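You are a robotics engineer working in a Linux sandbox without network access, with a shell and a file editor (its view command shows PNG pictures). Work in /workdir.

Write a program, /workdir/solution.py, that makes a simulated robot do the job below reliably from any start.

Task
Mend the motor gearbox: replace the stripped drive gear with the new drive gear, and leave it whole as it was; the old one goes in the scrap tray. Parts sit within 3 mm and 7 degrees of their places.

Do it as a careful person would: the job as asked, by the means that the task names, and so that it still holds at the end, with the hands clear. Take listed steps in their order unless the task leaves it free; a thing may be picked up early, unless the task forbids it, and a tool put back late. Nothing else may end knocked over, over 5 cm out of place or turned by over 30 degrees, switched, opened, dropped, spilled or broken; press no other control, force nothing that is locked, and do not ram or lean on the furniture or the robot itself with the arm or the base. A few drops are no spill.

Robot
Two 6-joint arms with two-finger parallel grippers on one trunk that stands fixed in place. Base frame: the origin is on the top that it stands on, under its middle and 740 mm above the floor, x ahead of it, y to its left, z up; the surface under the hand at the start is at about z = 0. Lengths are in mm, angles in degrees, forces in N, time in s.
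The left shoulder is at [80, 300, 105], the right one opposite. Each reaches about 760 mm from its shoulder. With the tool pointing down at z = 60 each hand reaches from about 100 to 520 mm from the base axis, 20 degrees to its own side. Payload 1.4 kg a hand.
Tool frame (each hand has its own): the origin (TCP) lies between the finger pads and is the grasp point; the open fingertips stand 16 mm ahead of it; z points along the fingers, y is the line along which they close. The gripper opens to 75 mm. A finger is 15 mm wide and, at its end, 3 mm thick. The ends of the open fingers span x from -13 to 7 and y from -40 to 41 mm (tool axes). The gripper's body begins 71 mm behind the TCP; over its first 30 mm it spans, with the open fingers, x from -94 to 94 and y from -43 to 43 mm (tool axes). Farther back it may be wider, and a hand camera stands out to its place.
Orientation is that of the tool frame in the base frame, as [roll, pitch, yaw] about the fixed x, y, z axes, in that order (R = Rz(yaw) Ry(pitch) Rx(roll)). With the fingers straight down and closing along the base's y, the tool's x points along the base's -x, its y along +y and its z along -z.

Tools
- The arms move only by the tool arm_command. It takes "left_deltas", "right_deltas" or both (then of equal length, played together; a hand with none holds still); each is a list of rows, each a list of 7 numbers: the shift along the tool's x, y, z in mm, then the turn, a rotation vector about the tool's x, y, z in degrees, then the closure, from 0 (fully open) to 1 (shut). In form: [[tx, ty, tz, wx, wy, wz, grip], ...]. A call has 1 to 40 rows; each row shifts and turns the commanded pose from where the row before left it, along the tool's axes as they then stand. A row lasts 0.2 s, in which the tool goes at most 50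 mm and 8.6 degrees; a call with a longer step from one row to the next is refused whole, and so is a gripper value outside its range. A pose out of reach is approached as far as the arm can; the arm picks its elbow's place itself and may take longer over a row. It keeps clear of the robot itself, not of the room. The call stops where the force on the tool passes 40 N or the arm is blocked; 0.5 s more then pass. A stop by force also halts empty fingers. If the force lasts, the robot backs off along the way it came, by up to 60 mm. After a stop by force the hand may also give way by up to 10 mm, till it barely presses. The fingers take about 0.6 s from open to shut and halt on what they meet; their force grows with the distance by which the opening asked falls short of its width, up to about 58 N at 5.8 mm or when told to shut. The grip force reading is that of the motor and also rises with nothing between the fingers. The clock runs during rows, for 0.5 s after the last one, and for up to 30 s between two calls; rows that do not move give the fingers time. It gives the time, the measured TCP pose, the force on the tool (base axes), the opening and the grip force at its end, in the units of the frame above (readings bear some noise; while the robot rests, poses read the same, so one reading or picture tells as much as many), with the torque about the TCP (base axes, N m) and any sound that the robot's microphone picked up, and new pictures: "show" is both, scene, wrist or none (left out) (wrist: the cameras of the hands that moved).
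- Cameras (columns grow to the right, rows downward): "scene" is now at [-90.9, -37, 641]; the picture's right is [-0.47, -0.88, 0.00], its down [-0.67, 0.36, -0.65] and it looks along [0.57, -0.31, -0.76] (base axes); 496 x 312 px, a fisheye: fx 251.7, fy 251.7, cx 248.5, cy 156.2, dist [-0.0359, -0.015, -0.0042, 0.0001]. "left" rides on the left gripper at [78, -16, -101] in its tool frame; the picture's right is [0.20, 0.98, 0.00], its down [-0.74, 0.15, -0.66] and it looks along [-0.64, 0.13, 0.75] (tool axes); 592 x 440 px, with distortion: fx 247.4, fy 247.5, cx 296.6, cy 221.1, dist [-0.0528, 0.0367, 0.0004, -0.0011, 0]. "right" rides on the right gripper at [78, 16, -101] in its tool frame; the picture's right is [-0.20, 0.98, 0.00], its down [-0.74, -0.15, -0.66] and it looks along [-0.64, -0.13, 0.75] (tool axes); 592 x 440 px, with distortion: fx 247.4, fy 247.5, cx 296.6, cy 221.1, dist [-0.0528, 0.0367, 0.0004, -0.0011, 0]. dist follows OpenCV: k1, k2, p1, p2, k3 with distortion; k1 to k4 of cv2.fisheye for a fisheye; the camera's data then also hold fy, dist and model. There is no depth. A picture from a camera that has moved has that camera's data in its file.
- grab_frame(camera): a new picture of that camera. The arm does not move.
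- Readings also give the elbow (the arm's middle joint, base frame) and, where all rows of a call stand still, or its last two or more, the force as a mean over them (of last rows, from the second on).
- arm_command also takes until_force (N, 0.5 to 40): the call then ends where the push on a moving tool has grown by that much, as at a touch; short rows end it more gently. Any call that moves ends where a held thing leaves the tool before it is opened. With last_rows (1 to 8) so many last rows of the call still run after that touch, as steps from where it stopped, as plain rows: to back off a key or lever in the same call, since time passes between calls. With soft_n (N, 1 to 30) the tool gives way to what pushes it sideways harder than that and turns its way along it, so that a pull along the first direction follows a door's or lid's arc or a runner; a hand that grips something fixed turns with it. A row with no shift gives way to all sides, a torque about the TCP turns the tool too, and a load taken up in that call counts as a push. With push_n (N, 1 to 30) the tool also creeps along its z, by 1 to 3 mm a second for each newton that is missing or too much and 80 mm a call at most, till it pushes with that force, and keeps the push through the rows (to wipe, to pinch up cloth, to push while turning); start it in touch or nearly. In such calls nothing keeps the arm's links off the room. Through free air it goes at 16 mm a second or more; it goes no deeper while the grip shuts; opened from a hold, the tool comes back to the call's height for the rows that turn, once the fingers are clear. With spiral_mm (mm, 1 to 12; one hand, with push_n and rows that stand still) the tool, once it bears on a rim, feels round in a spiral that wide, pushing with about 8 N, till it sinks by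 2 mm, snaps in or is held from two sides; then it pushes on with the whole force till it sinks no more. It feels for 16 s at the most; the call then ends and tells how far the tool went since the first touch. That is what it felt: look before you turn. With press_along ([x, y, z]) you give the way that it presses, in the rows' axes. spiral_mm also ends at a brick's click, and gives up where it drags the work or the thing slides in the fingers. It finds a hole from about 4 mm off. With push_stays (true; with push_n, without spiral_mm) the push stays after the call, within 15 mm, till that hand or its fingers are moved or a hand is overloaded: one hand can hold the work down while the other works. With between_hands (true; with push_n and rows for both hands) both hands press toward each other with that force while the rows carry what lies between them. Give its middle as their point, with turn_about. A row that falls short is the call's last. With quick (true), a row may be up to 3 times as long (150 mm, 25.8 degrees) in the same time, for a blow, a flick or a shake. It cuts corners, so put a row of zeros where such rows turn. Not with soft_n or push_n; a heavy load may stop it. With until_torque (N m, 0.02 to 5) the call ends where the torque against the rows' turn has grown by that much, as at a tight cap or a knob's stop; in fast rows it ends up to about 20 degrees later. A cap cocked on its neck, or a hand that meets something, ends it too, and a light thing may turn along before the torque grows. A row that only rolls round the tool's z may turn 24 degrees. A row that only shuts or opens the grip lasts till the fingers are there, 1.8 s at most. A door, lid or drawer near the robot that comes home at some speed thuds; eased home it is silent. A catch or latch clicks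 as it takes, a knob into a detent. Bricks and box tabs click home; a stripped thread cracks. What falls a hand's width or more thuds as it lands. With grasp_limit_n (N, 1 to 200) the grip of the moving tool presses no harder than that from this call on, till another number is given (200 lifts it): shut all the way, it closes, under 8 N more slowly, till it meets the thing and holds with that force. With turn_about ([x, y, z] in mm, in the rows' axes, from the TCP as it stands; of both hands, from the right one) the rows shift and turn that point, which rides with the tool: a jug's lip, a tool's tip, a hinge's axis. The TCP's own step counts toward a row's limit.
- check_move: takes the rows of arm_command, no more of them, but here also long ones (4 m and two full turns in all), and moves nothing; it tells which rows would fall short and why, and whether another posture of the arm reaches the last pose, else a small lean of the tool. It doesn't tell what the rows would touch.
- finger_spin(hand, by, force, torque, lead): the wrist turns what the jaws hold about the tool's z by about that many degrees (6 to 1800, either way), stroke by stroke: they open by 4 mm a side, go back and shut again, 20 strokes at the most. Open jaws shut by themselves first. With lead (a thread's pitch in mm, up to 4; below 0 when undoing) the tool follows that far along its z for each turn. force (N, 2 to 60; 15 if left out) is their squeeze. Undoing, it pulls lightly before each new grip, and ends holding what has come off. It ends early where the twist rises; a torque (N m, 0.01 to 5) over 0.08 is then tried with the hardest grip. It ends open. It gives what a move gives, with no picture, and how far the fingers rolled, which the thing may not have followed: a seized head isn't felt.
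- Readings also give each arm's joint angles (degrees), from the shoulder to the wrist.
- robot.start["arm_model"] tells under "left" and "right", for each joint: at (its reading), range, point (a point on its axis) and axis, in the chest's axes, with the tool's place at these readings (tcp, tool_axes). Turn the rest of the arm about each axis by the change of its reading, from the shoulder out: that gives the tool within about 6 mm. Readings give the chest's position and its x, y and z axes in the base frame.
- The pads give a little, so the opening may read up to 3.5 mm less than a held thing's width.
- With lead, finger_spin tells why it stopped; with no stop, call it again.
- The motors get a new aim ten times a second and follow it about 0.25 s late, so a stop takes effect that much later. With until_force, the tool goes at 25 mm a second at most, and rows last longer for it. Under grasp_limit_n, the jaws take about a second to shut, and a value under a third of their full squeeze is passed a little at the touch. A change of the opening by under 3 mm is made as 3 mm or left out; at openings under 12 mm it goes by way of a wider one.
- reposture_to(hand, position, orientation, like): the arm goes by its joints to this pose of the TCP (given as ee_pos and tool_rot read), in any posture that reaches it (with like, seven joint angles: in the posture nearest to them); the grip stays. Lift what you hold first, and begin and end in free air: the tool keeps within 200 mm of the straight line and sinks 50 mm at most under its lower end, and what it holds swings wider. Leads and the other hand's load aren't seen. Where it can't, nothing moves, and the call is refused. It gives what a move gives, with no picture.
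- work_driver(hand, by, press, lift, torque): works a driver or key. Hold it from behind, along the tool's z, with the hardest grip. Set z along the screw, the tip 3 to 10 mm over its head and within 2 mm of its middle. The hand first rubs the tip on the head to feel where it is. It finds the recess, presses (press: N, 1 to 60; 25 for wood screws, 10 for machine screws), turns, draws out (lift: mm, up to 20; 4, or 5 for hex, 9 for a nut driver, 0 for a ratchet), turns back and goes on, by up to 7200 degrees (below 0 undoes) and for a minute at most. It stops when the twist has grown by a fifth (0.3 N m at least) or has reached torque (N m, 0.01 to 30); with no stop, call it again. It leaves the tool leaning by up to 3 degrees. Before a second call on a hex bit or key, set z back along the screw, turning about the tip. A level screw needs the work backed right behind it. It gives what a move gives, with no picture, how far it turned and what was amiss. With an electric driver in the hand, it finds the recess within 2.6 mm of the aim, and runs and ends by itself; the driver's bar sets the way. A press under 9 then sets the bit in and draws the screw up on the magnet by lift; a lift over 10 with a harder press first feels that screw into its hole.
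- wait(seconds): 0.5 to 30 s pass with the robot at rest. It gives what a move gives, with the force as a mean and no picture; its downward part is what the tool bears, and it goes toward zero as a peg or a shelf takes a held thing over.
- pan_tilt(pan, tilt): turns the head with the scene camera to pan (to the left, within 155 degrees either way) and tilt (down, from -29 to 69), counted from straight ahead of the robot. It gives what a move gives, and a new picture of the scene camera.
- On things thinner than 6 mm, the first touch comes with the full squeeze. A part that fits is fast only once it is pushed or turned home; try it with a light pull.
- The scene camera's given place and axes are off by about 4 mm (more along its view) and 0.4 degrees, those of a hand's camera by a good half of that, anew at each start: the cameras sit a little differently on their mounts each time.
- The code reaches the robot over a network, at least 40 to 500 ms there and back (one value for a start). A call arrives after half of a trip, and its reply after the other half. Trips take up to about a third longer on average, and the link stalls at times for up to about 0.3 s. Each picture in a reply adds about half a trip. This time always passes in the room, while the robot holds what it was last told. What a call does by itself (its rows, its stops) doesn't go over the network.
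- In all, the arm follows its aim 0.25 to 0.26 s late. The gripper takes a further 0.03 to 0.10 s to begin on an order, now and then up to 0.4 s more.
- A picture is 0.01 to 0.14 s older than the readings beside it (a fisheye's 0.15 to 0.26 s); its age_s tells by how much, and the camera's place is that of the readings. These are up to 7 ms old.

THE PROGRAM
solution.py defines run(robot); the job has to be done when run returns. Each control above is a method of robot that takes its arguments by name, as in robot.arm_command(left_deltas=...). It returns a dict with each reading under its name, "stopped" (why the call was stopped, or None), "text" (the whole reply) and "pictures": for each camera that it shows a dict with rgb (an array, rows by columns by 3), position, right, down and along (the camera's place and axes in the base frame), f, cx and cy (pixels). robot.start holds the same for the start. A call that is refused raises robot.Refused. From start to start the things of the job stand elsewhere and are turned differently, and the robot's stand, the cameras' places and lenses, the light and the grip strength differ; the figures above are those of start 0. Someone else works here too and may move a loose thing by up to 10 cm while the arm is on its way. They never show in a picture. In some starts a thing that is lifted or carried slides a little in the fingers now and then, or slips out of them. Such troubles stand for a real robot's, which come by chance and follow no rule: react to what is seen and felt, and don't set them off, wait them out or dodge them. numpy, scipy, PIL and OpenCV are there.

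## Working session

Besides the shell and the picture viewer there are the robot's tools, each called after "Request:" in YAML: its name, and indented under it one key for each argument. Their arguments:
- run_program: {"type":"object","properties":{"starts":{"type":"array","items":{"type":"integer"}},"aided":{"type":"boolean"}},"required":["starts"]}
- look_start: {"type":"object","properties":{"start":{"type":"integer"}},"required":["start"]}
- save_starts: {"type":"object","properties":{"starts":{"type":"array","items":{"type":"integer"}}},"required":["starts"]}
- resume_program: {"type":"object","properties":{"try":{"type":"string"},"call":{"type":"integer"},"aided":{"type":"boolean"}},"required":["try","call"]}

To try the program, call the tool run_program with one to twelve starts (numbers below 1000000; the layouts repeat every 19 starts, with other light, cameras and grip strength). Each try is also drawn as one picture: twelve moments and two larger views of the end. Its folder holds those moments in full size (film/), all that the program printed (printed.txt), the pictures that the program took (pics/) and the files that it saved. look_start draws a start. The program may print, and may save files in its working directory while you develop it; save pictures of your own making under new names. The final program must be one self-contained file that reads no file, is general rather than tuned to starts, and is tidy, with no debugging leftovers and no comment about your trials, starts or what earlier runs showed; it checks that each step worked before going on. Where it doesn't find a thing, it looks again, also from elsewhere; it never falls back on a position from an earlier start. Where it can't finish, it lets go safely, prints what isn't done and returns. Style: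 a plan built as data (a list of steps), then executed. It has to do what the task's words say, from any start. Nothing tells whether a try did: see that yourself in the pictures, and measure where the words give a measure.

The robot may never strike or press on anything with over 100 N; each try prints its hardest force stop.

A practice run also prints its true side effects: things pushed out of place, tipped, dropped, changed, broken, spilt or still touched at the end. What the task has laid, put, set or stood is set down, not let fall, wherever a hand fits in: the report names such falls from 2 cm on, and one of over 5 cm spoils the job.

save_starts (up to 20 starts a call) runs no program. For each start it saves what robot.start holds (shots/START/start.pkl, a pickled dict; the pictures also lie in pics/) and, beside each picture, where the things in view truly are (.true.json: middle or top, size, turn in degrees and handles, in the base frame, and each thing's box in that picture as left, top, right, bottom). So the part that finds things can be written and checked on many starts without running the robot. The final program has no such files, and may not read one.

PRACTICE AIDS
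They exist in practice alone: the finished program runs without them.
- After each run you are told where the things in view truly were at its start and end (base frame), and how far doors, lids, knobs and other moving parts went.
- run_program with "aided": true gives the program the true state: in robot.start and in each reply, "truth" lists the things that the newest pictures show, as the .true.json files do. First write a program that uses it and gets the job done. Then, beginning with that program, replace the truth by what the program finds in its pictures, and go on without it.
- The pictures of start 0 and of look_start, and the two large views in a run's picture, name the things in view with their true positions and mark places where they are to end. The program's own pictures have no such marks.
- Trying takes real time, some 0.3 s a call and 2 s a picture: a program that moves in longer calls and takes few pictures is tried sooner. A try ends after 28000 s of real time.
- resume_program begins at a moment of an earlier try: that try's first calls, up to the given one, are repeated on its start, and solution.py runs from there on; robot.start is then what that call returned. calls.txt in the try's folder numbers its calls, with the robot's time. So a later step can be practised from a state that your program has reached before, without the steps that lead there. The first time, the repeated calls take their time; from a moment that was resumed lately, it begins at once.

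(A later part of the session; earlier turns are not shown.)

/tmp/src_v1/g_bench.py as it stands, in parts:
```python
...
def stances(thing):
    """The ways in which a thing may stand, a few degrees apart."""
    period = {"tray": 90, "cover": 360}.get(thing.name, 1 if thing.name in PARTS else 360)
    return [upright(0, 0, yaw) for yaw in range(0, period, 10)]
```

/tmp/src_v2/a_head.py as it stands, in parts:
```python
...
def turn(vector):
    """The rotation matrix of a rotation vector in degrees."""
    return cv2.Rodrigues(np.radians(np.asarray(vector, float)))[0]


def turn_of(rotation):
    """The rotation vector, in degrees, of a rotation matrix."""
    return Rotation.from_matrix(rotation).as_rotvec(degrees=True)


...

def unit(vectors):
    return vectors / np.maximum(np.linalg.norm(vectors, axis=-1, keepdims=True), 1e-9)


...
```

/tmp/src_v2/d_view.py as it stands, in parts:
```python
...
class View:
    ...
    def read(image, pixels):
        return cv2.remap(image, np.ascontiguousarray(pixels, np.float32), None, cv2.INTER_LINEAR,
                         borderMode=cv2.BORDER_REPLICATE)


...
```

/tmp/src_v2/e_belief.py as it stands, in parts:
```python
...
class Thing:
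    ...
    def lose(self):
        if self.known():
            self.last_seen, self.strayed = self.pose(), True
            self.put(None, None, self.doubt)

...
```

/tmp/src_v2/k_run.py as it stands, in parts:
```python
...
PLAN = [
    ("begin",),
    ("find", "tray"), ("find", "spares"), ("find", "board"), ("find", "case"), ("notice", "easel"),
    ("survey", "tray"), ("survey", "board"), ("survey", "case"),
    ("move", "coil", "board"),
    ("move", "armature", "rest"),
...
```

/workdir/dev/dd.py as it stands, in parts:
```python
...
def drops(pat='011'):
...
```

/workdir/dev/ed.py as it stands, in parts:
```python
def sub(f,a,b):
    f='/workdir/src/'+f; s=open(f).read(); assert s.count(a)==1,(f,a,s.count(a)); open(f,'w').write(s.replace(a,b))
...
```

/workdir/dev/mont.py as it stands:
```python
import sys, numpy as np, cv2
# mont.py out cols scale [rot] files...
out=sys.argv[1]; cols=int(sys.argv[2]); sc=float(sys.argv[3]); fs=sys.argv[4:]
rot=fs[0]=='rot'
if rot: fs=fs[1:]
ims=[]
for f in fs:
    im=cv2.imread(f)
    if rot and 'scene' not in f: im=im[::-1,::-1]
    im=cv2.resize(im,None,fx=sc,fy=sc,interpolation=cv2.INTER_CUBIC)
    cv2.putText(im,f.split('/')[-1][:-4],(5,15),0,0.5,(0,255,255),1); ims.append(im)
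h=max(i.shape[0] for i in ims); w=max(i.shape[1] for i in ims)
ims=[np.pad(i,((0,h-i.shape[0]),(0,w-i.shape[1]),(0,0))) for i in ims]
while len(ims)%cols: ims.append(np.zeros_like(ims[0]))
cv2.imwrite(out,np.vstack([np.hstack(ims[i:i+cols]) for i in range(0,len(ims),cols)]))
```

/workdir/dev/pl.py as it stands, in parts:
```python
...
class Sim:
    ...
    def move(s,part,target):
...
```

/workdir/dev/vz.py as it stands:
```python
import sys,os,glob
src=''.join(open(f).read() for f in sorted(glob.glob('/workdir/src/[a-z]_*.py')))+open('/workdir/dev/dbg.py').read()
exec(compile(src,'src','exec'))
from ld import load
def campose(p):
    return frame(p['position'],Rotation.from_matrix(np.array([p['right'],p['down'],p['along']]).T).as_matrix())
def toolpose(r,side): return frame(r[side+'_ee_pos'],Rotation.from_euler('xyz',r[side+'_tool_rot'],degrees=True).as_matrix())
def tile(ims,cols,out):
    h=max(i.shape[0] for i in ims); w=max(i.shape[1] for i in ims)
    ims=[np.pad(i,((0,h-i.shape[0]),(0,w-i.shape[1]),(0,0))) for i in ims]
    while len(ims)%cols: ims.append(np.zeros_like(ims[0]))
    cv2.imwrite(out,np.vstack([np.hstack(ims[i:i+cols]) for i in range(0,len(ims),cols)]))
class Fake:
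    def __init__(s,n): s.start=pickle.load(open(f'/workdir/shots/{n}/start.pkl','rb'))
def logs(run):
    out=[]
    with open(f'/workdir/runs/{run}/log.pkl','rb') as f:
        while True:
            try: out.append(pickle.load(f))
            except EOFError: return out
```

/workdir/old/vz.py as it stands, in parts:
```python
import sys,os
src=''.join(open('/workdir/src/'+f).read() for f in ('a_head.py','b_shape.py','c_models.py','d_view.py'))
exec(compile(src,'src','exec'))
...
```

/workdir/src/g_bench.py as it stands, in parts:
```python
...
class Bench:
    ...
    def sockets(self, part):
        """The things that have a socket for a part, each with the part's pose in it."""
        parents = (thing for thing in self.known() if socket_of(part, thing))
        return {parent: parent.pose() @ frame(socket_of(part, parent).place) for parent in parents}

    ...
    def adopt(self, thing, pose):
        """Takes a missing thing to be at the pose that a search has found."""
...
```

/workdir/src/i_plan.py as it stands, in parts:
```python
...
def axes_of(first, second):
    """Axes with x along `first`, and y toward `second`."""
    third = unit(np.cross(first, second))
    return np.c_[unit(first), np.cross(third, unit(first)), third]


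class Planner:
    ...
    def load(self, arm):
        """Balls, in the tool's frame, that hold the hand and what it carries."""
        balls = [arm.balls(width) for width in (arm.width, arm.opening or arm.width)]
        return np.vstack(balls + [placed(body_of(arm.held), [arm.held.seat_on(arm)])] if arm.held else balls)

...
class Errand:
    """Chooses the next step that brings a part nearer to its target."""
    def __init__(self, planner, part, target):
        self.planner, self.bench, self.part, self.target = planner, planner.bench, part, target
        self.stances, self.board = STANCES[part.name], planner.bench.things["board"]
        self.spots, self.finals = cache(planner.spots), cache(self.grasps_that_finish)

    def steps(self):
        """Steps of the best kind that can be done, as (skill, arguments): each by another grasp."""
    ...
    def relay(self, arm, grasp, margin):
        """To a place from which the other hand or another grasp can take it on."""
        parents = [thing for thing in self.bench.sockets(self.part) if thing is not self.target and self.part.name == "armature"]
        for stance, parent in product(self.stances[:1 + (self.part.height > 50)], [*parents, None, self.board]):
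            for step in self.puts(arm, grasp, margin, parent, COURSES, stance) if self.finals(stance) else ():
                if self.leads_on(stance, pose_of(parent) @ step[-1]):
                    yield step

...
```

```bash
kill -- -$(cat /tmp/bash_jobs.1000/3aa6e93bbec9/pid); cd /workdir/dev; export OMP_NUM_THREADS=1; tail -n +24 /tmp/p1.txt | cut -c1-260; tail -n +24 /tmp/p2.txt | cut -c1-260; cat > /tmp/prof.py <<'E'
import sys; sys.path.insert(0,'/workdir/dev')
from pl import *
import cProfile,pstats
D=pickle.load(open('/tmp/drops.pkl','rb')); TP={**pickle.load(open('/tmp/tp0.pkl','rb')),**pickle.load(open('/tmp/tp1.pkl','rb'))}
n,i=int(sys.argv[1]),int(sys.argv[2])
S=Sim(n); T=S.T; B=S.B
for skill,*names in PLAN:
    if skill!='move': continue
    part,target=T[names[0]],T[names[1]]
    if part.name==D[i]['name']:
        part.lose(); B.adopt(part,TP[i])
        pr=cProfile.Profile(); pr.enable(); st=next(Errand(S.P,part,target).steps(),None); pr.disable()
        pstats.Stats(pr).sort_stats('cumtime').print_stats(22); break
    S.move(part,target)
E
python /tmp/prof.py 1 11 | cut -c1-150
```

```text
8 61 bearing -> board [338. 208.  19.] 0 4s  | beari L293/69/p88>L291/0/p88 z132
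8 63 spacer -> board [212. 153.   4.] 0 5s  | space L210/15/p80>L367/15/p80 z207
         39106705 function calls (39019229 primitive calls) in 89.652 seconds

   Ordered by: cumulative time
   List reduced from 241 to 22 due to restriction <22>

   ncalls  tottime  percall  cumtime  percall filename:lineno(function)
        2    0.004    0.002   89.652   44.826 src:1476(steps)
        1    0.000    0.000   89.652   89.652 {built-in method builtins.next}
    17096    2.558    0.000   62.071    0.004 src:772(joints_for)
       15    0.052    0.003   58.042    3.869 src:1561(turn_over)
      158    0.001    0.000   56.377    0.357 src:1577(<genexpr>)
      158    0.515    0.003   56.376    0.357 src:1579(meetings)
    17096    2.408    0.000   51.881    0.003 src:747(solve)
93542/93462    0.107    0.000   51.739    0.001 {built-in method builtins.all}
    21289    0.108    0.000   51.559    0.002 src:1588(<genexpr>)
     3462    0.191    0.000   29.929    0.009 src:1383(suits)
    86651    9.667    0.000   28.706    0.000 src:737(chain)
       15    0.010    0.001   22.573    1.505 src:1552(<genexpr>)
     1436    0.042    0.000   22.507    0.016 src:1537(lay)
     3003    1.028    0.000   18.513    0.006 src:1355(room)
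    86651    0.813    0.000   16.665    0.000 src:61(gap_between)
    86651    4.342    0.000   13.746    0.000 src:23(turn_of)
   190003    6.567    0.000   11.456    0.000 src:195(distance)
   730984    1.716    0.000    9.394    0.000 src:18(turn)
   730984    7.342    0.000    7.342    0.000 {Rodrigues}
   930640    2.111    0.000    6.225    0.000 src:28(frame)
```

```bash
cd /workdir/dev; export OMP_NUM_THREADS=1; python - <<'E'
from ed import *
sub('a_head.py','    return Rotation.from_matrix(rotation).as_rotvec(degrees=True)','    return np.degrees(cv2.Rodrigues(np.ascontiguousarray(rotation))[0].ravel())')
sub('a_head.py','def unit(vectors):','''def cross(vectors, others):
    return vectors[..., (1, 2, 0)] * others[..., (2, 0, 1)] - vectors[..., (2, 0, 1)] * others[..., (1, 2, 0)]


def unit(vectors):''')
import re,glob
for f in glob.glob('/workdir/src/*.py'):
    s=open(f).read(); open(f,'w').write(s.replace('np.cross(','cross('))
sub('i_plan.py','''        self.planner, self.bench, self.part, self.target = planner, planner.bench, part, target
''','''        self.planner, self.bench, self.part, self.target = planner, planner.bench, part, target
        if part.name == "armature" and part.strayed:  # on its rest it can be gripped anew in the proper way
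            self.target = planner.bench.things["rest"]
''')
sub('i_plan.py','''        parents = [thing for thing in self.bench.sockets(self.part) if thing is not self.target and self.part.name == "armature"]
        for stance, parent in product(self.stances[:1 + (self.part.height > 50)], [*parents, None, self.board]):''','''        for stance, parent in product(self.stances[:1 + (self.part.height > 50)], (None, self.board)):''')
E
python - <<'E'
from vz import *
for a in (1e-4,1e-3,0.01,1,90,179,179.99,180):
    v=unit(np.array([1.,2,-3]))*a; print(a,np.abs(turn_of(turn(v))-v).max())
E
python /tmp/prof.py 1 11 | cut -c1-150 | head -22; ./mk.sh; ls /tmp/*.pkl
```

```text
0.0001 8.017837257372733e-05
0.001 3.21967911858477e-10
0.01 1.5313866494337525e-11
1 8.004708007547379e-14
90 0.0
179 5.826450433232822e-13
179.99 1.1659295751087484e-10
180 6.845418170087214e-07
         23698003 function calls (23610677 primitive calls) in 66.773 seconds

   Ordered by: cumulative time
   List reduced from 235 to 22 due to restriction <22>

   ncalls  tottime  percall  cumtime  percall filename:lineno(function)
        2    0.004    0.002   66.773   33.387 src:1482(steps)
        1    0.000    0.000   66.773   66.773 {built-in method builtins.next}
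    17096    2.606    0.000   43.234    0.003 src:776(joints_for)
       15    0.051    0.003   40.501    2.700 src:1566(turn_over)
      158    0.001    0.000   38.837    0.246 src:1582(<genexpr>)
      158    0.428    0.003   38.836    0.246 src:1584(meetings)
93317/93237    0.098    0.000   36.215    0.000 {built-in method builtins.all}
    21289    0.081    0.000   36.049    0.002 src:1593(<genexpr>)
    17096    2.203    0.000   33.137    0.002 src:751(solve)
     3462    0.173    0.000   24.824    0.007 src:1387(suits)
    86650    9.131    0.000   21.952    0.000 src:741(chain)
       15    0.008    0.001   18.810    1.254 src:1557(<genexpr>)
     1436    0.038    0.000   18.743    0.013 src:1542(lay)
     3003    0.924    0.000   16.800    0.006 src:1359(room)
   190003    5.847    0.000   10.402    0.000 src:199(distance)
   730963    1.611    0.000    8.730    0.000 src:18(turn)
/tmp/cams.pkl
/tmp/drops.pkl
/tmp/tp0.pkl
/tmp/tp1.pkl
```

Request:
run_program:
  starts: [16,17,18,19,20,21,22,23,24,25,26,27]
  aided: true

```text
start 16: the program ran to its end; ended at 835 s after 222 calls; force stops 0; side effects: none; picture: runs/016_start16/film.png
truly, at the start (base frame, mm): drill gear case middle [422.0, 149.0, 51.0], turned -102.0 degrees; drive gear middle [385.0, -41.0, 22.0], turned -112.0 degrees; armature middle [419.0, 136.0, 125.0], turned -102.0 degrees; field coil middle [419.0, 136.0, 136.0], turned -102.0 degrees; gear cover middle [422.0, 149.0, 86.0], turned -102.0 degrees; scrap top [328.0, -190.0, 4.0], turned -102.0 degrees; scrap tray middle [328.0, -190.0, 14.0], turned -102.0 degrees; strip-down board middle [307.0, 430.0, 33.0], turned -104.0 degrees; gearbox leaflet middle [610.0, 125.0, 133.0], turned -90.0 degrees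; spares board middle [389.0, -43.0, 13.0], turned -112.0 degrees
truly, at the end (base frame, mm): drill gear case middle [422.0, 149.0, 51.0], turned -102.0 degrees; armature middle [419.0, 136.0, 125.0], turned -101.0 degrees; field coil middle [418.0, 137.0, 136.0], turned -101.0 degrees; gear cover middle [422.0, 149.0, 86.0], turned -101.0 degrees; stripped drive gear middle [325.0, -190.0, 9.0], turned -142.0 degrees; scrap top [327.0, -191.0, 4.0], turned -102.0 degrees; strip-down board middle [307.0, 430.0, 33.0], turned -104.0 degrees; scrap tray middle [327.0, -191.0, 14.0], turned -102.0 degrees; spares board middle [389.0, -42.0, 13.0], turned -112.0 degrees
#50 heard: pop
#177 heard: snap
Done.
calls 222 time 835.3 cpu 345

start 17: the program ran to its end; ended at 855 s after 223 calls; force stops 0; side effects: none; picture: runs/016_start17/film.png
truly, at the start (base frame, mm): drill gear case middle [364.0, 176.0, 51.0], turned -57.0 degrees; drive gear middle [327.0, 1.0, 22.0], turned -105.0 degrees; armature middle [371.0, 165.0, 125.0], turned -57.0 degrees; field coil middle [371.0, 165.0, 136.0], turned -57.0 degrees; gear cover middle [364.0, 176.0, 86.0], turned -57.0 degrees; scrap top [294.0, -156.0, 4.0], turned -107.0 degrees; gearbox leaflet middle [560.0, 175.0, 133.0], turned -90.0 degrees; scrap tray middle [294.0, -156.0, 14.0], turned -107.0 degrees; strip-down board middle [254.0, 431.0, 33.0], turned -86.0 degrees; spares board middle [332.0, 0.0, 13.0], turned -105.0 degrees
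truly, at the end (base frame, mm): drill gear case middle [364.0, 176.0, 51.0], turned -57.0 degrees; armature middle [371.0, 166.0, 125.0], turned -49.0 degrees; field coil middle [371.0, 165.0, 136.0], turned -53.0 degrees; gear cover middle [364.0, 176.0, 86.0], turned -57.0 degrees; stripped drive gear middle [292.0, -157.0, 9.0], turned -97.0 degrees; scrap top [293.0, -156.0, 4.0], turned -107.0 degrees; strip-down board middle [254.0, 431.0, 33.0], turned -86.0 degrees; scrap tray middle [293.0, -156.0, 14.0], turned -107.0 degrees; spares board middle [332.0, 0.0, 13.0], turned -105.0 degrees
#58 heard: pop
#169 feel left 2 
#170 feel left 3 
#171 feel left 4.5 
#172 feel left 6 
#178 heard: snap
Done.
calls 223 time 855.3 cpu 366

start 18: the program ran to its end; ended at 765 s after 195 calls; force stops 0; side effects: none; picture: runs/016_start18/film.png
truly, at the start (base frame, mm): drill gear case middle [254.0, 136.0, 51.0], turned -85.0 degrees; drive gear middle [325.0, -56.0, 22.0], turned -94.0 degrees; armature middle [255.0, 123.0, 125.0], turned -85.0 degrees; field coil middle [255.0, 123.0, 136.0], turned -85.0 degrees; gear cover middle [254.0, 136.0, 86.0], turned -85.0 degrees; scrap top [349.0, -231.0, 4.0], turned -104.0 degrees; scrap tray middle [349.0, -231.0, 14.0], turned -104.0 degrees; strip-down board middle [355.0, 428.0, 33.0], turned -98.0 degrees; spares board middle [330.0, -56.0, 13.0], turned -94.0 degrees; gearbox leaflet middle [613.0, 113.0, 133.0], turned -90.0 degrees
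truly, at the end (base frame, mm): drill gear case middle [254.0, 136.0, 51.0], turned -85.0 degrees; armature middle [255.0, 123.0, 125.0], turned -86.0 degrees; field coil middle [255.0, 122.0, 136.0], turned -86.0 degrees; gear cover middle [254.0, 136.0, 86.0], turned -86.0 degrees; stripped drive gear middle [347.0, -229.0, 9.0], turned -138.0 degrees; scrap top [349.0, -230.0, 4.0], turned -104.0 degrees; scrap tray middle [349.0, -230.0, 14.0], turned -104.0 degrees; strip-down board middle [355.0, 428.0, 33.0], turned -98.0 degrees; spares board middle [330.0, -56.0, 13.0], turned -94.0 degrees
#47 heard: pop
#161 heard: snap
Done.
calls 195 time 764.6 cpu 301

start 19: the program ran to its end; ended at 905 s after 208 calls; force stops 0; side effects: none; picture: runs/016_start19/film.png
truly, at the start (base frame, mm): drill gear case middle [366.0, 107.0, 51.0], turned -71.0 degrees; drive gear middle [340.0, -53.0, 22.0], turned -100.0 degrees; armature middle [370.0, 95.0, 125.0], turned -71.0 degrees; field coil middle [370.0, 95.0, 136.0], turned -71.0 degrees; gear cover middle [366.0, 107.0, 86.0], turned -71.0 degrees; scrap top [268.0, -213.0, 4.0], turned -56.0 degrees; scrap tray middle [268.0, -213.0, 14.0], turned -56.0 degrees; strip-down board middle [238.0, 415.0, 33.0], turned -88.0 degrees; gearbox leaflet middle [565.0, 123.0, 133.0], turned -90.0 degrees; spares board middle [345.0, -54.0, 13.0], turned -100.0 degrees
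truly, at the end (base frame, mm): drill gear case middle [366.0, 107.0, 51.0], turned -71.0 degrees; armature middle [370.0, 95.0, 125.0], turned -72.0 degrees; field coil middle [371.0, 95.0, 136.0], turned -71.0 degrees; gear cover middle [366.0, 107.0, 86.0], turned -70.0 degrees; stripped drive gear middle [266.0, -214.0, 9.0], turned -117.0 degrees; scrap top [268.0, -213.0, 4.0], turned -56.0 degrees; strip-down board middle [238.0, 415.0, 33.0], turned -88.0 degrees; scrap tray middle [268.0, -213.0, 14.0], turned -56.0 degrees; spares board middle [345.0, -54.0, 13.0], turned -100.0 degrees
#50 heard: pop
#120 settle left 0.9 case - the case is not where it was
move spacer to case: the case is not where it was
#124 find case (array([373.,  95.,  51.]), 'lean 0', 'yaw -71', None)
#172 heard: snap
Done.
calls 208 time 905.2 cpu 345

start 20: the program ran to its end; ended at 1103 s after 233 calls; force stops 0; side effects: none; picture: runs/016_start20/film.png
truly, at the start (base frame, mm): drill gear case middle [379.0, 113.0, 51.0], turned -67.0 degrees; drive gear middle [327.0, -53.0, 22.0], turned -81.0 degrees; armature middle [384.0, 101.0, 125.0], turned -67.0 degrees; field coil middle [384.0, 101.0, 136.0], turned -67.0 degrees; gear cover middle [379.0, 113.0, 86.0], turned -67.0 degrees; scrap top [344.0, -209.0, 4.0], turned -79.0 degrees; scrap tray middle [344.0, -209.0, 14.0], turned -79.0 degrees; strip-down board middle [300.0, 397.0, 33.0], turned -74.0 degrees; gearbox leaflet middle [594.0, 190.0, 133.0], turned -93.0 degrees; spares board middle [332.0, -53.0, 13.0], turned -81.0 degrees
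truly, at the end (base frame, mm): drill gear case middle [379.0, 113.0, 51.0], turned -67.0 degrees; armature middle [384.0, 101.0, 125.0], turned -71.0 degrees; gear cover middle [379.0, 113.0, 86.0], turned -67.0 degrees; stripped drive gear middle [344.0, -209.0, 9.0], turned -100.0 degrees; scrap top [344.0, -209.0, 4.0], turned -79.0 degrees; strip-down board middle [300.0, 397.0, 33.0], turned -74.0 degrees; scrap tray middle [344.0, -209.0, 14.0], turned -79.0 degrees; spares board middle [332.0, -52.0, 13.0], turned -81.0 degrees
#50 heard: pop
#166 heard: snap
#193 put left case - the coil slipped from the fingers
move coil to case: the coil slipped from the fingers
#197 find coil (array([274., 504.,  35.]), 'lean 0', 'yaw -129', None)
#203 heard: thud
#203 put left case - the coil slipped from the fingers
move coil to case: the coil slipped from the fingers
#232 find coil - the coil was not found
Stopped, as the coil was not found. Not done: move coil case; confirm old gear tray; clear
calls 233 time 1103.0 cpu 555

start 21: the program ran to its end; ended at 839 s after 217 calls; force stops 0; side effects: none; picture: runs/016_start21/film.png
truly, at the start (base frame, mm): drill gear case middle [225.0, 62.0, 51.0], turned -57.0 degrees; drive gear middle [372.0, -99.0, 22.0], turned -99.0 degrees; armature middle [232.0, 51.0, 125.0], turned -57.0 degrees; field coil middle [232.0, 51.0, 136.0], turned -57.0 degrees; gear cover middle [225.0, 62.0, 86.0], turned -57.0 degrees; scrap top [316.0, -274.0, 4.0], turned -126.0 degrees; scrap tray middle [316.0, -274.0, 14.0], turned -126.0 degrees; strip-down board middle [273.0, 369.0, 33.0], turned -81.0 degrees; spares board middle [377.0, -100.0, 13.0], turned -99.0 degrees; gearbox leaflet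 middle [552.0, 49.0, 133.0], turned -87.0 degrees
truly, at the end (base frame, mm): drill gear case middle [225.0, 62.0, 51.0], turned -57.0 degrees; armature middle [232.0, 51.0, 125.0], turned -56.0 degrees; field coil middle [231.0, 51.0, 136.0], turned -55.0 degrees; gear cover middle [225.0, 62.0, 86.0], turned -57.0 degrees; stripped drive gear middle [317.0, -271.0, 9.0], turned -118.0 degrees; scrap top [317.0, -268.0, 4.0], turned -126.0 degrees; scrap tray middle [317.0, -268.0, 14.0], turned -126.0 degrees; strip-down board middle [273.0, 369.0, 33.0], turned -81.0 degrees; spares board middle [377.0, -100.0, 13.0], turned -98.0 degrees
#51 heard: pop
#115 feel right 2 
#116 feel right 3 
#176 heard: snap
Done.
calls 217 time 838.5 cpu 307

start 22: the program ran to its end; ended at 828 s after 216 calls; force stops 0; side effects: none; picture: runs/016_start22/film.png
truly, at the start (base frame, mm): drill gear case middle [369.0, 160.0, 51.0], turned -58.0 degrees; drive gear middle [374.0, 6.0, 22.0], turned -89.0 degrees; armature middle [376.0, 149.0, 125.0], turned -58.0 degrees; field coil middle [376.0, 149.0, 136.0], turned -58.0 degrees; gear cover middle [369.0, 160.0, 86.0], turned -58.0 degrees; scrap top [388.0, -164.0, 4.0], turned -91.0 degrees; scrap tray middle [388.0, -164.0, 14.0], turned -91.0 degrees; strip-down board middle [253.0, 426.0, 33.0], turned -86.0 degrees; gearbox leaflet middle [571.0, 126.0, 133.0], turned -91.0 degrees; spares board middle [379.0, 6.0, 13.0], turned -89.0 degrees
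truly, at the end (base frame, mm): drill gear case middle [369.0, 160.0, 51.0], turned -58.0 degrees; armature middle [376.0, 149.0, 125.0], turned -58.0 degrees; field coil middle [376.0, 150.0, 136.0], turned -58.0 degrees; gear cover middle [369.0, 160.0, 86.0], turned -57.0 degrees; stripped drive gear middle [390.0, -166.0, 9.0], turned -90.0 degrees; scrap top [388.0, -164.0, 4.0], turned -91.0 degrees; strip-down board middle [253.0, 426.0, 33.0], turned -86.0 degrees; scrap tray middle [388.0, -164.0, 14.0], turned -91.0 degrees; spares board middle [378.0, 6.0, 13.0], turned -89.0 degrees
#54 heard: pop
#174 heard: snap
Done.
calls 216 time 828.0 cpu 356

start 23: the program ran to its end; ended at 863 s after 221 calls; force stops 0; side effects: none; picture: runs/016_start23/film.png
truly, at the start (base frame, mm): drill gear case middle [260.0, 101.0, 51.0], turned -61.0 degrees; drive gear middle [357.0, -56.0, 22.0], turned -87.0 degrees; armature middle [266.0, 89.0, 125.0], turned -61.0 degrees; field coil middle [266.0, 89.0, 136.0], turned -61.0 degrees; gear cover middle [260.0, 101.0, 86.0], turned -61.0 degrees; scrap top [379.0, -206.0, 4.0], turned -99.0 degrees; scrap tray middle [379.0, -206.0, 14.0], turned -99.0 degrees; strip-down board middle [341.0, 404.0, 33.0], turned -88.0 degrees; gearbox leaflet middle [592.0, 110.0, 133.0], turned -94.0 degrees; spares board middle [362.0, -56.0, 13.0], turned -87.0 degrees
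truly, at the end (base frame, mm): drill gear case middle [260.0, 101.0, 51.0], turned -61.0 degrees; armature middle [266.0, 89.0, 125.0], turned -61.0 degrees; field coil middle [266.0, 89.0, 136.0], turned -62.0 degrees; gear cover middle [260.0, 101.0, 86.0], turned -61.0 degrees; stripped drive gear middle [376.0, -205.0, 9.0], turned -108.0 degrees; scrap top [379.0, -206.0, 4.0], turned -99.0 degrees; scrap tray middle [379.0, -206.0, 14.0], turned -99.0 degrees; strip-down board middle [341.0, 404.0, 33.0], turned -88.0 degrees; spares board middle [362.0, -56.0, 13.0], turned -87.0 degrees
#54 heard: pop
#158 feel left 2 
#181 heard: snap
Done.
calls 221 time 863.0 cpu 366

start 24: the program ran to its end; ended at 799 s after 219 calls; force stops 0; side effects: none; picture: runs/016_start24/film.png
truly, at the start (base frame, mm): drill gear case middle [340.0, 111.0, 51.0], turned -107.0 degrees; drive gear middle [331.0, -65.0, 22.0], turned -93.0 degrees; armature middle [336.0, 99.0, 125.0], turned -107.0 degrees; field coil middle [336.0, 99.0, 136.0], turned -107.0 degrees; gear cover middle [340.0, 111.0, 86.0], turned -107.0 degrees; scrap top [318.0, -229.0, 4.0], turned -80.0 degrees; scrap tray middle [318.0, -229.0, 14.0], turned -80.0 degrees; strip-down board middle [280.0, 402.0, 33.0], turned -105.0 degrees; spares board middle [336.0, -65.0, 13.0], turned -93.0 degrees; gearbox leaflet middle [561.0, 51.0, 133.0], turned -90.0 degrees
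truly, at the end (base frame, mm): drill gear case middle [340.0, 111.0, 51.0], turned -107.0 degrees; armature middle [336.0, 99.0, 125.0], turned -106.0 degrees; field coil middle [336.0, 98.0, 136.0], turned -109.0 degrees; gear cover middle [340.0, 111.0, 86.0], turned -107.0 degrees; stripped drive gear middle [318.0, -231.0, 9.0], turned -147.0 degrees; scrap top [319.0, -229.0, 4.0], turned -80.0 degrees; scrap tray middle [319.0, -229.0, 14.0], turned -80.0 degrees; strip-down board middle [280.0, 402.0, 33.0], turned -105.0 degrees; spares board middle [336.0, -64.0, 13.0], turned -93.0 degrees
#50 heard: pop
#155 feel left 2 
#178 heard: snap
Done.
calls 219 time 799.1 cpu 336

start 25: the program ran to its end; ended at 884 s after 202 calls; force stops 0; side effects: none; picture: runs/016_start25/film.png
truly, at the start (base frame, mm): drill gear case middle [278.0, 66.0, 51.0], turned -125.0 degrees; drive gear middle [370.0, -102.0, 22.0], turned -69.0 degrees; armature middle [270.0, 55.0, 125.0], turned -125.0 degrees; field coil middle [270.0, 55.0, 136.0], turned -125.0 degrees; gear cover middle [278.0, 66.0, 86.0], turned -125.0 degrees; scrap top [316.0, -258.0, 4.0], turned -97.0 degrees; scrap tray middle [316.0, -258.0, 14.0], turned -97.0 degrees; strip-down board middle [330.0, 383.0, 33.0], turned -106.0 degrees; spares board middle [374.0, -101.0, 13.0], turned -69.0 degrees; gearbox leaflet middle [602.0, 75.0, 133.0], turned -91.0 degrees
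truly, at the end (base frame, mm): drill gear case middle [278.0, 66.0, 51.0], turned -125.0 degrees; armature middle [270.0, 56.0, 125.0], turned -125.0 degrees; field coil middle [271.0, 56.0, 136.0], turned -126.0 degrees; gear cover middle [278.0, 66.0, 86.0], turned -125.0 degrees; stripped drive gear middle [314.0, -257.0, 9.0], turned -172.0 degrees; scrap top [316.0, -258.0, 4.0], turned -97.0 degrees; scrap tray middle [316.0, -258.0, 14.0], turned -97.0 degrees; strip-down board middle [330.0, 383.0, 33.0], turned -106.0 degrees; spares board middle [374.0, -101.0, 13.0], turned -69.0 degrees
#50 heard: pop
#161 feel left 2 
#162 feel left 3 
#167 heard: snap
Done.
calls 202 time 884.0 cpu 316

start 26: the program ran to its end; ended at 870 s after 207 calls; force stops 0; side effects: none; picture: runs/016_start26/film.png
truly, at the start (base frame, mm): drill gear case middle [236.0, 152.0, 51.0], turned -105.0 degrees; drive gear middle [388.0, -52.0, 22.0], turned -106.0 degrees; armature middle [233.0, 139.0, 125.0], turned -105.0 degrees; field coil middle [233.0, 139.0, 136.0], turned -105.0 degrees; gear cover middle [236.0, 152.0, 86.0], turned -105.0 degrees; scrap top [335.0, -196.0, 4.0], turned -87.0 degrees; scrap tray middle [335.0, -196.0, 14.0], turned -87.0 degrees; strip-down board middle [302.0, 417.0, 33.0], turned -68.0 degrees; gearbox leaflet middle [596.0, 183.0, 133.0], turned -94.0 degrees; spares board middle [393.0, -53.0, 13.0], turned -106.0 degrees
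truly, at the end (base frame, mm): drill gear case middle [236.0, 152.0, 51.0], turned -105.0 degrees; armature middle [233.0, 139.0, 125.0], turned -106.0 degrees; field coil middle [232.0, 139.0, 136.0], turned -106.0 degrees; gear cover middle [236.0, 152.0, 86.0], turned -105.0 degrees; stripped drive gear middle [333.0, -196.0, 9.0], turned -144.0 degrees; scrap top [334.0, -197.0, 4.0], turned -87.0 degrees; strip-down board middle [302.0, 417.0, 33.0], turned -68.0 degrees; scrap tray middle [334.0, -197.0, 14.0], turned -87.0 degrees; spares board middle [393.0, -53.0, 13.0], turned -106.0 degrees
#53 heard: pop
#163 feel left 2 
#169 heard: snap
Done.
calls 207 time 869.9 cpu 355

start 27: the program ran to its end; ended at 887 s after 206 calls; force stops 0; side effects: none; picture: runs/016_start27/film.png
truly, at the start (base frame, mm): drill gear case middle [316.0, 153.0, 51.0], turned -107.0 degrees; drive gear middle [274.0, -7.0, 22.0], turned -87.0 degrees; armature middle [312.0, 140.0, 125.0], turned -107.0 degrees; field coil middle [312.0, 140.0, 136.0], turned -107.0 degrees; gear cover middle [316.0, 153.0, 86.0], turned -107.0 degrees; scrap top [280.0, -172.0, 4.0], turned -89.0 degrees; strip-down board middle [311.0, 412.0, 33.0], turned -91.0 degrees; scrap tray middle [280.0, -172.0, 14.0], turned -89.0 degrees; gearbox leaflet middle [556.0, 96.0, 133.0], turned -93.0 degrees; spares board middle [279.0, -7.0, 13.0], turned -87.0 degrees
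truly, at the end (base frame, mm): drill gear case middle [316.0, 153.0, 51.0], turned -107.0 degrees; armature middle [312.0, 140.0, 125.0], turned -107.0 degrees; field coil middle [311.0, 140.0, 136.0], turned -108.0 degrees; gear cover middle [316.0, 153.0, 86.0], turned -107.0 degrees; stripped drive gear middle [282.0, -171.0, 9.0], turned -145.0 degrees; scrap top [283.0, -171.0, 4.0], turned -89.0 degrees; strip-down board middle [311.0, 412.0, 33.0], turned -91.0 degrees; scrap tray middle [283.0, -171.0, 14.0], turned -89.0 degrees; spares board middle [279.0, -7.0, 13.0], turned -87.0 degrees
#52 heard: pop
#172 heard: snap
Done.
calls 206 time 887.2 cpu 379
```

```bash
cd /workdir/runs/016_start20; awk '/>> move coil case/{p=1} p' notes.txt | cut -c1-260 | head -120
```

```text
>> move coil case #188
>> take left coil #188
>> seize left coil 47.031809808940714 #188
>> park right #188
  #189 arm_command 24 {'show': 'wrist'} t 739.9 left [269.0, 489.8, 94.2] F [-0.2, 0.3, 0.3] w 72.2 0.1  
LOOK 189 left 0.6s coil 0.71 board 1.00 rest 0.88 moved [-0.2  0.2 -0.1  0.   0.1  0. ]  ERR coil[1.7 1.  0.1] t0/0.0 board[ 1.9  0.5 -0.1] t0/0.0
>> settle left 3 coil #189
<< settle [-0.7  1.6  0.7  0.4  0.2 -0.3] 0s
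>> settle left 1.3 coil #189
  #190 arm_command 7 {'show': 'wrist'} t 742.8 left [269.9, 488.0, 45.5] F [-0.5, 0.3, 1.6] w 72.2 0.0  
LOOK 190 left 0.5s coil 0.81 board 0.99 rest 0.89 moved [-0.1  0.1  0.  -0.   0.   0. ]  ERR coil[1.8 1.  0.1] t0/0.0 board[ 1.9  0.4 -0.1] t0/0.0
<< settle [ 0.2 -0.4 -0.9 -0.2  0.3  0.2] 1s
  #191 arm_command 4 {'show': 'wrist'} t 744.8 left [269.9, 488.1, 45.7] F [-0.9, -0.7, -0.4] w 54.6 57.2  
  #192 arm_command 8 {'show': 'wrist'} t 747.2 left [270.7, 486.6, 94.0] F [-0.4, -0.1, -4.3] w 54.6 56.7  
LOOK 192 left 0.7s coil 0.80 board 1.00 rest 0.85 moved [-0.8 -0.  -0.8 -0.1  0.2  0.1] held [0.1 0.3 0.1 0.3 0.2 0. ] ERR coil[ 1.9  0.7 -0.3] t0/0.5 board[ 2.   0.3 -0.1] t0/0.0
>> put left case #192
>> park right #192
  #193 arm_command 36 {'show': 'wrist'} t 754.0 left [289.6, 502.3, 202.3] F [-1.0, -0.5, -0.5] w 0.0 43.6 stopped in row 7 (left hand): the held thing left the tool; the commanded pose is now the measured one ["left joints allow a turn about the tool's z of: 
!! put left case the coil slipped from the fingers
!! move coil case the coil slipped from the fingers
>> regain #193
  #194 arm_command 4 {} t 755.6 left [288.8, 502.8, 202.6] F [0.6, -0.3, 0.0] w 72.5 0.0  
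>> find coil #194
  #195 grab_frame 0 {'camera': 'left'} t None left None F None w None None  
LOOK 195 left 0.2s board 0.93 moved [ 0.6 -0.8 -0.1 -0.1 -0.  -0.2]  
>> add #195
<< add [([593.0, 431.0, 30.0], 89, np.float64(-2.5), np.int64(0)), ([306.0, 550.0, 24.0], 93, np.float64(-4.9), np.int64(0)), ([308.0, 535.0, 35.0], 97, np.float64(-5.1), np.int64(0)), ([394.0, 527.0, 26.0], 79, np.float64(-6.5), np.int64(0))] 4s
>> park right #195
  #196 arm_command 12 {'show': 'wrist'} t 763.3 left [273.8, 492.2, 129.6] F [-1.9, -0.2, -0.3] w 14.8 0.0  
LOOK 196 left 0.4s board 0.93 rest 0.85 moved [ 0.2  0.3  0.1  0.1 -0.1  0. ]  
>> add #196
<< add [([273.0, 503.0, 38.0], 3, np.float64(5.8), np.int64(1)), ([282.0, 512.0, 29.0], 91, np.float64(-2.4), np.int64(0)), ([592.0, 431.0, 31.0], 89, np.float64(-4.6), np.int64(0)), ([297.0, 534.0, 28.0], 91, np.float64(-8.3), np.int64(0))] 8s
>> park right #196
  #197 arm_command 4 {'show': 'wrist'} t 772.9 left [261.1, 492.6, 129.1] F [0.6, 0.7, -0.3] w 14.8 0.1  
LOOK 197 left 0.2s board 0.94 rest 0.90 moved [ 0.3 -0.3 -0.1 -0.  -0.  -0.1]  
>> add #197
<< add [([273.0, 503.0, 38.0], 3, np.float64(10.9), np.int64(2)), ([433.0, 357.0, 30.0], 100, np.float64(-9.0), np.int64(0)), ([587.0, 431.0, 34.0], 89, np.float64(-10.2), np.int64(0)), ([297.0, 534.0, 28.0], 91, np.float64(-12.1), np.int64(0))] 11s
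LOOK 197 left 0.3s coil 0.65 board 1.00 rest 0.90 moved [-0.  -0.2 -0.   0.  -0.   0. ]  ERR coil[1.6 0.5 0. ] t0/0.0
<< find (array([274., 504.,  35.]), 'lean 0', 'yaw -129', None) 24s
>> move coil case #197
>> take left coil #197
>> seize left coil 47.020066605057 #197
>> park right #197
  #198 arm_command 24 {'show': 'wrist'} t 791.5 left [268.4, 513.3, 92.2] F [0.5, 0.0, -0.6] w 72.2 0.1  
LOOK 198 left 1.7s case 0.91 coil 0.77 board 0.96 rest 0.87 spares 0.74 tray 0.82 moved [ 1.1  2.1 -0.6  0.4 -0.  -0.2]  ERR coil[ 1.6 -0.   0. ] t0/0.0
>> settle left 3 coil #198
  #199 arm_command 2 {'show': 'wrist'} t 794.4 left [267.4, 507.6, 93.6] F [0.6, 1.4, 0.3] w 72.2 0.0  
LOOK 199 left 0.5s case 0.92 coil 0.75 board 0.98 rest 0.83 spares 0.72 tray 0.81 moved [-0.9  1.1 -0.3  0.1  0.1  0.2]  ERR coil[ 1.7 -0.1  0. ] t0/0.0
<< settle [-1.8 -0.2 -0.4  0.1  0.3  0. ] 1s
>> settle left 1.3 coil #199
  #200 arm_command 7 {'show': 'wrist'} t 797.1 left [268.1, 509.5, 47.0] F [-0.5, -0.1, 0.5] w 72.2 0.0  
LOOK 200 left 1.3s case 0.90 coil 0.80 board 0.96 rest 0.84 spares 0.94 tray 0.78 moved [ 0.9  0.1  0.2  0.2 -0.1 -0.1]  ERR coil[ 1.7 -0.1  0. ] t0/0.0
<< settle [-0.1  0.4  0.3 -0.1  0.1 -0. ] 1s
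  #201 arm_command 4 {'show': 'wrist'} t 800.1 left [267.7, 509.9, 47.1] F [1.0, -0.7, 0.4] w 54.2 57.2  
  #202 arm_command 8 {'show': 'wrist'} t 802.5 left [268.3, 509.7, 93.6] F [0.9, -0.1, -4.9] w 54.2 57.3  
LOOK 202 left 0.7s case 0.91 cover 0.98 coil 0.77 board 0.99 spares 0.72 tray 0.83 moved [ 0.3  1.  -0.7  0.2 -0.  -0.1] held [-0.2  0.   0.1 -0.2  0.3 -0. ] ERR coil[ 1.8 -0.4  0. ] t0/0.4
>> put left case #202
>> park right #202
  #203 arm_command 40 {} t 813.6 left [281.5, 519.8, 248.2] F [0.2, -0.8, -0.6] w 0.0 43.2 stopped in row 9 (left hand): the held thing left the tool; the commanded pose is now the measured one ["left joints allow a turn about the tool's z of: [10.0, -240.0]",
!! put left case the coil slipped from the fingers
!! move coil case the coil slipped from the fingers
>> regain #203
  #204 arm_command 4 {} t 815.1 left [281.7, 520.0, 248.2] F [0.4, -0.4, -0.8] w 72.5 0.0  
>> find coil #204
  #205 grab_frame 0 {'camera': 'left'} t None left None F None w None None  
LOOK 205 left 0.8s case 0.98 cover 0.81 armature 1.00 board 1.00 rest 0.83 spares 0.98 tray 0.82 moved [-0.3 -0.9 -0.8 -0.1  0.2 -0.1]  
>> add #205
<< add [([541.0, 313.0, 37.0], 108, np.float64(-1.4), np.int64(0)), ([487.0, 315.0, 28.0], 11, np.float64(-1.9), np.int64(0)), ([518.0, 291.0, 29.0], 82, np.float64(-3.1), np.int64(0)), ([401.0, 442.0, 45.0], 103, np.float64(-6.0), np.int64(0))] 4s
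>> park right #205
  #206 arm_command 25 {'show': 'wrist'} t 826.2 left [279.1, 508.8, 128.4] F [0.0, -0.3, 0.0] w 14.8 0.1  
LOOK 206 left 0.3s board 1.00 rest 0.84 moved [-0.1  0.6  0.5  0.1 -0.1  0.1]  
>> add #206
<< add [([541.0, 313.0, 37.0], 108, np.float64(-1.4), np.int64(0)), ([487.0, 315.0, 28.0], 11, np.float64(-2.0), np.int64(0)), ([340.0, 590.0, 27.0], 90, np.float64(-2.2), np.int64(0)), ([526.0, 292.0, 36.0], 58, np.float64(-3.0), np.int64(0))] 7s
>> park left #206
  #207 arm_command 11 {} t 836.4 left [224.3, 463.0, 236.9] F [0.8, 0.5, -0.1] w 14.8 0.0  
>> park right #207
  #208 pan_tilt 0 {'pan': 7.1370644864451345, 'tilt': 56.813468074636695} t 837.6 left [224.3, 463.0, 236.9] F [0.8, -0.5, 0.2] w 14.8 0.0  
  #209 grab_frame 0 {'camera': 'scene'} t None left None F None w None None  
LOOK 209 head 0.3s case 0.90 cover 0.73 armature 0.70 old gear 0.75 board 0.78 rest 0.70 spares 0.73 tray 0.78 moved [-0.2  0.2  0.1 -0.  -0.   0. ]  
>> add #209
<< add [([311.0, 621.0, 29.0], 95, np.float64(0.0), np.int64(0)), ([57.0, 286.0, 28.0], 107, np.float64(-2.5), np.int64(0)), ([548.0, 305.0, 31.0], 108, np.float64(-3.1), np.int64(0)), ([327.0, 605.0, 32.0], 95, np.float64(-4.2), np.int64(0))] 6s
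>> park right #209
  #210 arm_command 11 {'show': 'wrist'} t 846.9 left [289.1, 567.6, 130.1] F [-0.4, -0.5, -0.1] w 14.8 0.0  
LOOK 210 left 0.2s board 1.00 moved [ 0.6 -0.5  0.  -0.  -0.  -0.2]  
>> add #210
<< add [([326.0, 607.0, 33.0], 96, np.float64(-1.4), np.int64(0)), ([311.0, 622.0, 29.0], 95, np.float64(-6.1), np.int64(0)), ([338.0, 474.0, 37.0], 57, np.float64(-16.6), np.int64(0)), ([416.0, 451.0, 30.0], 81, np.float64(-19.8), np.int64(0))] 9s
>> park right #210
  #211 arm_command 11 {'show': 'wrist'} t 859.5 left [279.2, 397.6, 128.3] F [1.2, 1.6, 0.8] w 14.8 0.0  
LOOK 211 left 0.2s board 1.00 rest 0.88 moved [-0.3  0.5  0.3  0.  -0.   0.2]  
>> add #211
<< add [([526.0, 283.0, 40.0], 80, np.float64(-4.5), np.int64(0)), ([548.0, 283.0, 29.0], 91, np.float64(-4.9), np.int64(0)), ([324.0, 609.0, 33.0], 94, np.float64(-7.7), np.int64(0)), ([310.0, 620.0, 28.0], 100, np.float64(-13.2), np.int64(0))] 10s
>> park right #211
  #212 arm_command 15 {'show': 'wrist'} t 873.8 left [141.4, 562.5, 130.2] F [0.1, -0.7, -0.1] w 14.8 0.1  
LOOK 212 left 0.1s board 1.00 moved [ 0.8 -0.1  0.2  0.  -0.1 -0.2]  
>> add #212
<< add [([546.0, 283.0, 29.0], 101, np.float64(-2.8), np.int64(0)), ([167.0, 482.0, 31.0], 10, np.float64(-16.2), np.int64(0)), ([119.0, 657.0, 27.0], 92, np.float64(-19.9), np.int64(0)), ([311.0, 622.0, 29.0], 97, np.float64(-20.0), np.int64(0))] 10s
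>> park right #212
  #213 arm_command 15 {'show': 'wrist'} t 886.9 left [419.6, 561.7, 121.1] F [-1.2, -1.6, -1.3] w 14.8 0.0  
LOOK 213 left 0.2s board 1.00 moved [-0.8  0.4 -0.2 -0.   0.1  0.1]  
>> add #213
<< add [([545.0, 284.0, 29.0], 100, np.float64(-2.2), np.int64(0)), ([522.0, 654.0, 27.0], 89, np.float64(-5.3), np.int64(0)), ([390.0, 704.0, 36.0], 12, np.float64(-11.3), np.int64(0)), ([488.0, 689.0, 28.0], 94, np.float64(-12.5), np.int64(0))] 8s
>> park right #213
  #214 arm_command 14 {'show': 'wrist'} t 898.8 left [172.8, 437.5, 129.8] F [0.7, 0.5, 1.1] w 14.8 0.0  
LOOK 214 left 0.2s board 1.00 rest 0.91 moved [ 0.8  0.1  0.3  0.1 -0.2 -0.2]  
>> add #214
<< add [([547.0, 285.0, 30.0], 103, np.float64(-2.0), np.int64(0)), ([522.0, 654.0, 27.0], 89, np.float64(-3.6), np.int64(0)), ([390.0, 704.0, 36.0], 13, np.float64(-8.6), np.int64(0)), ([188.0, 387.0, 25.0], 5, np.float64(-11.3), np.int64(0))] 10s
>> park right #214
  #215 arm_command 14 {'show': 'wrist'} t 911.6 left [435.0, 401.4, 128.4] F [0.5, 0.3, 0.3] w 14.8 0.1  
LOOK 215 left 0.2s board 0.99 rest 0.74 moved [-0.3  0.5 -0.3  0.   0.1  0.2]  
>> add #215
<< add [([547.0, 285.0, 32.0], 107, np.float64(-4.7), np.int64(0)), ([390.0, 704.0, 36.0], 10, np.float64(-12.2), np.int64(0)), ([521.0, 657.0, 32.0], 91, np.float64(-12.4), np.int64(0)), ([530.0, 273.0, 33.0], 70, np.float64(-14.3), np.int64(0))] 8s
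>> park right #215
  #216 arm_command 13 {'show': 'wrist'} t 922.7 left [275.0, 233.5, 126.6] F [0.7, 1.7, -0.6] w 14.8 0.1  
LOOK 216 left 1.0s case 0.96 cover 0.94 board 1.00 rest 0.94 spares 0.96 moved [-0.  -0.1  0.4 -0.1 -0.   0.1]  
>> add #216
<< add [([548.0, 286.0, 35.0], 112, np.float64(-4.5), np.int64(0)), ([518.0, 660.0, 35.0], 34, np.float64(-7.8), np.int64(0)), ([392.0, 707.0, 39.0], 24, np.float64(-9.6), np.int64(0)), ([533.0, 276.0, 31.0], 62, np.float64(-11.8), np.int64(0))] 10s
>> park left #216
  #217 arm_command 18 {} t 937.6 left [224.3, 464.4, 237.9] F [0.5, -0.2, -1.2] w 14.8 0.1  
  #218 arm_command 22 {'show': 'wrist'} t 942.7 right [134.1, 119.5, 113.2] F [0.0, -1.2, -0.4] w 15.2 0.1  
LOOK 218 right 0.9s case 0.89 cover 0.99 board 0.84 rest 0.94 moved [ 1.1 -1.9 -0.6 -0.2  0.1 -0.2]  
```

View /workdir/runs/016_start20/film.png

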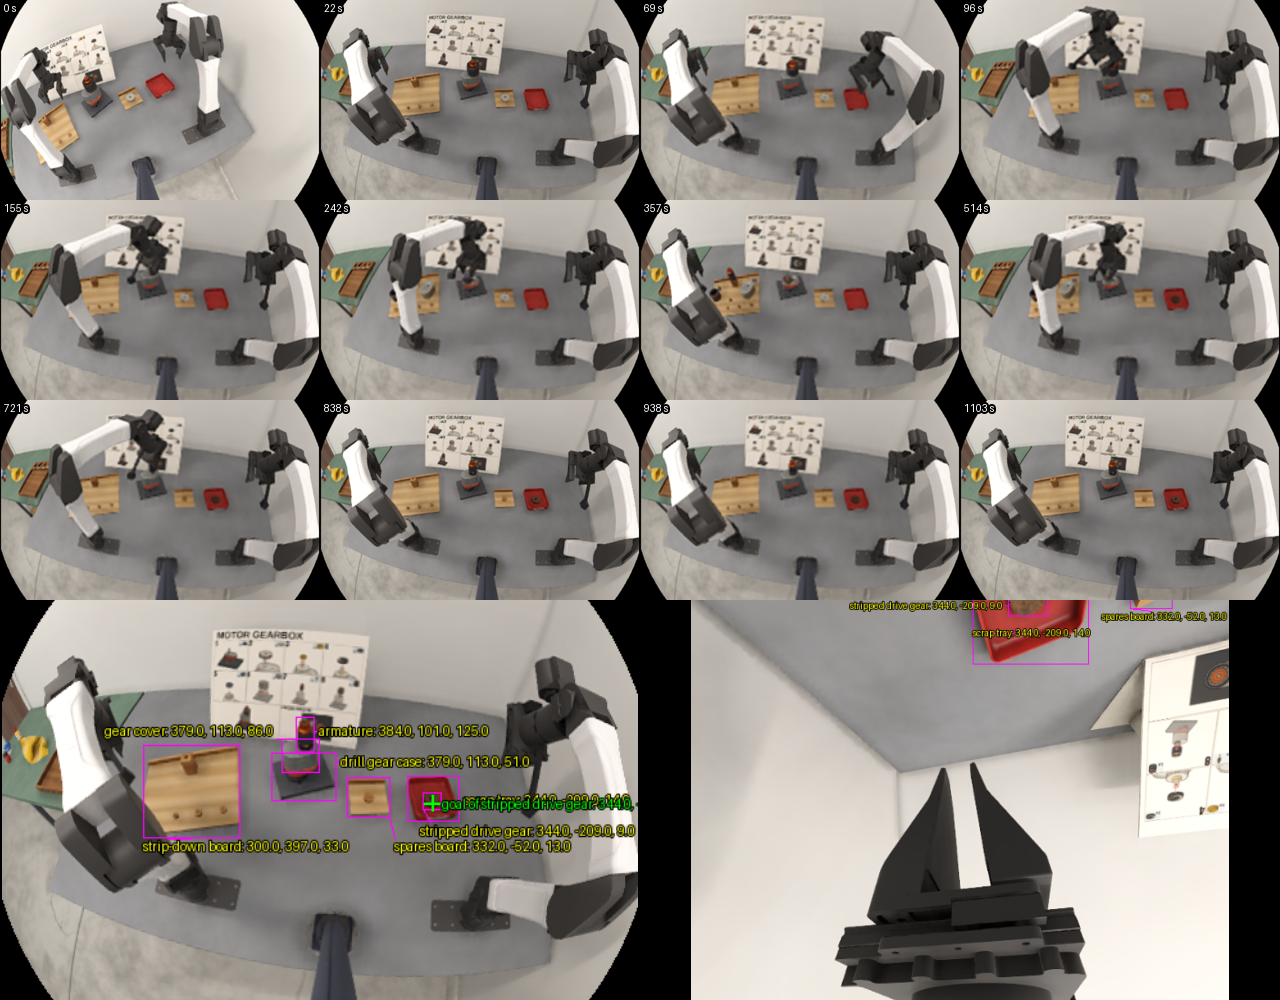

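```bash
cd /workdir/runs/016_start20; python ../../dev/mont.py /tmp/m.jpg 3 0.5 v202.jpg v205.jpg v206.jpg v209h.jpg v210.jpg v212.jpg; ls film pics | head -30; grep -n "#203" notes.txt | cut -c1-900
```

```text
film:
00_0s.png
01_22s.png
02_69s.png
03_96s.png
04_155s.png
05_242s.png
06_357s.png
07_514s.png
08_721s.png
09_838s.png
10_938s.png
11_1103s.png

pics:
000_left.json
000_left.png
000_right.json
000_right.png
000_scene.json
000_scene.png
004_scene.json
004_scene.png
005_scene.json
005_scene.png
006_scene.json
006_scene.png
007_scene.json
007_scene.png
008_scene.json
660:  #203 arm_command 40 {} t 813.6 left [281.5, 519.8, 248.2] F [0.2, -0.8, -0.6] w 0.0 43.2 stopped in row 9 (left hand): the held thing left the tool; the commanded pose is now the measured one ["left joints allow a turn about the tool's z of: [10.0, -240.0]", 'heard: thud', 'stopped in row 9 (left hand): the held thing left the tool; the commanded pose is now the measured one'] heard: thud
663:>> regain #203
```

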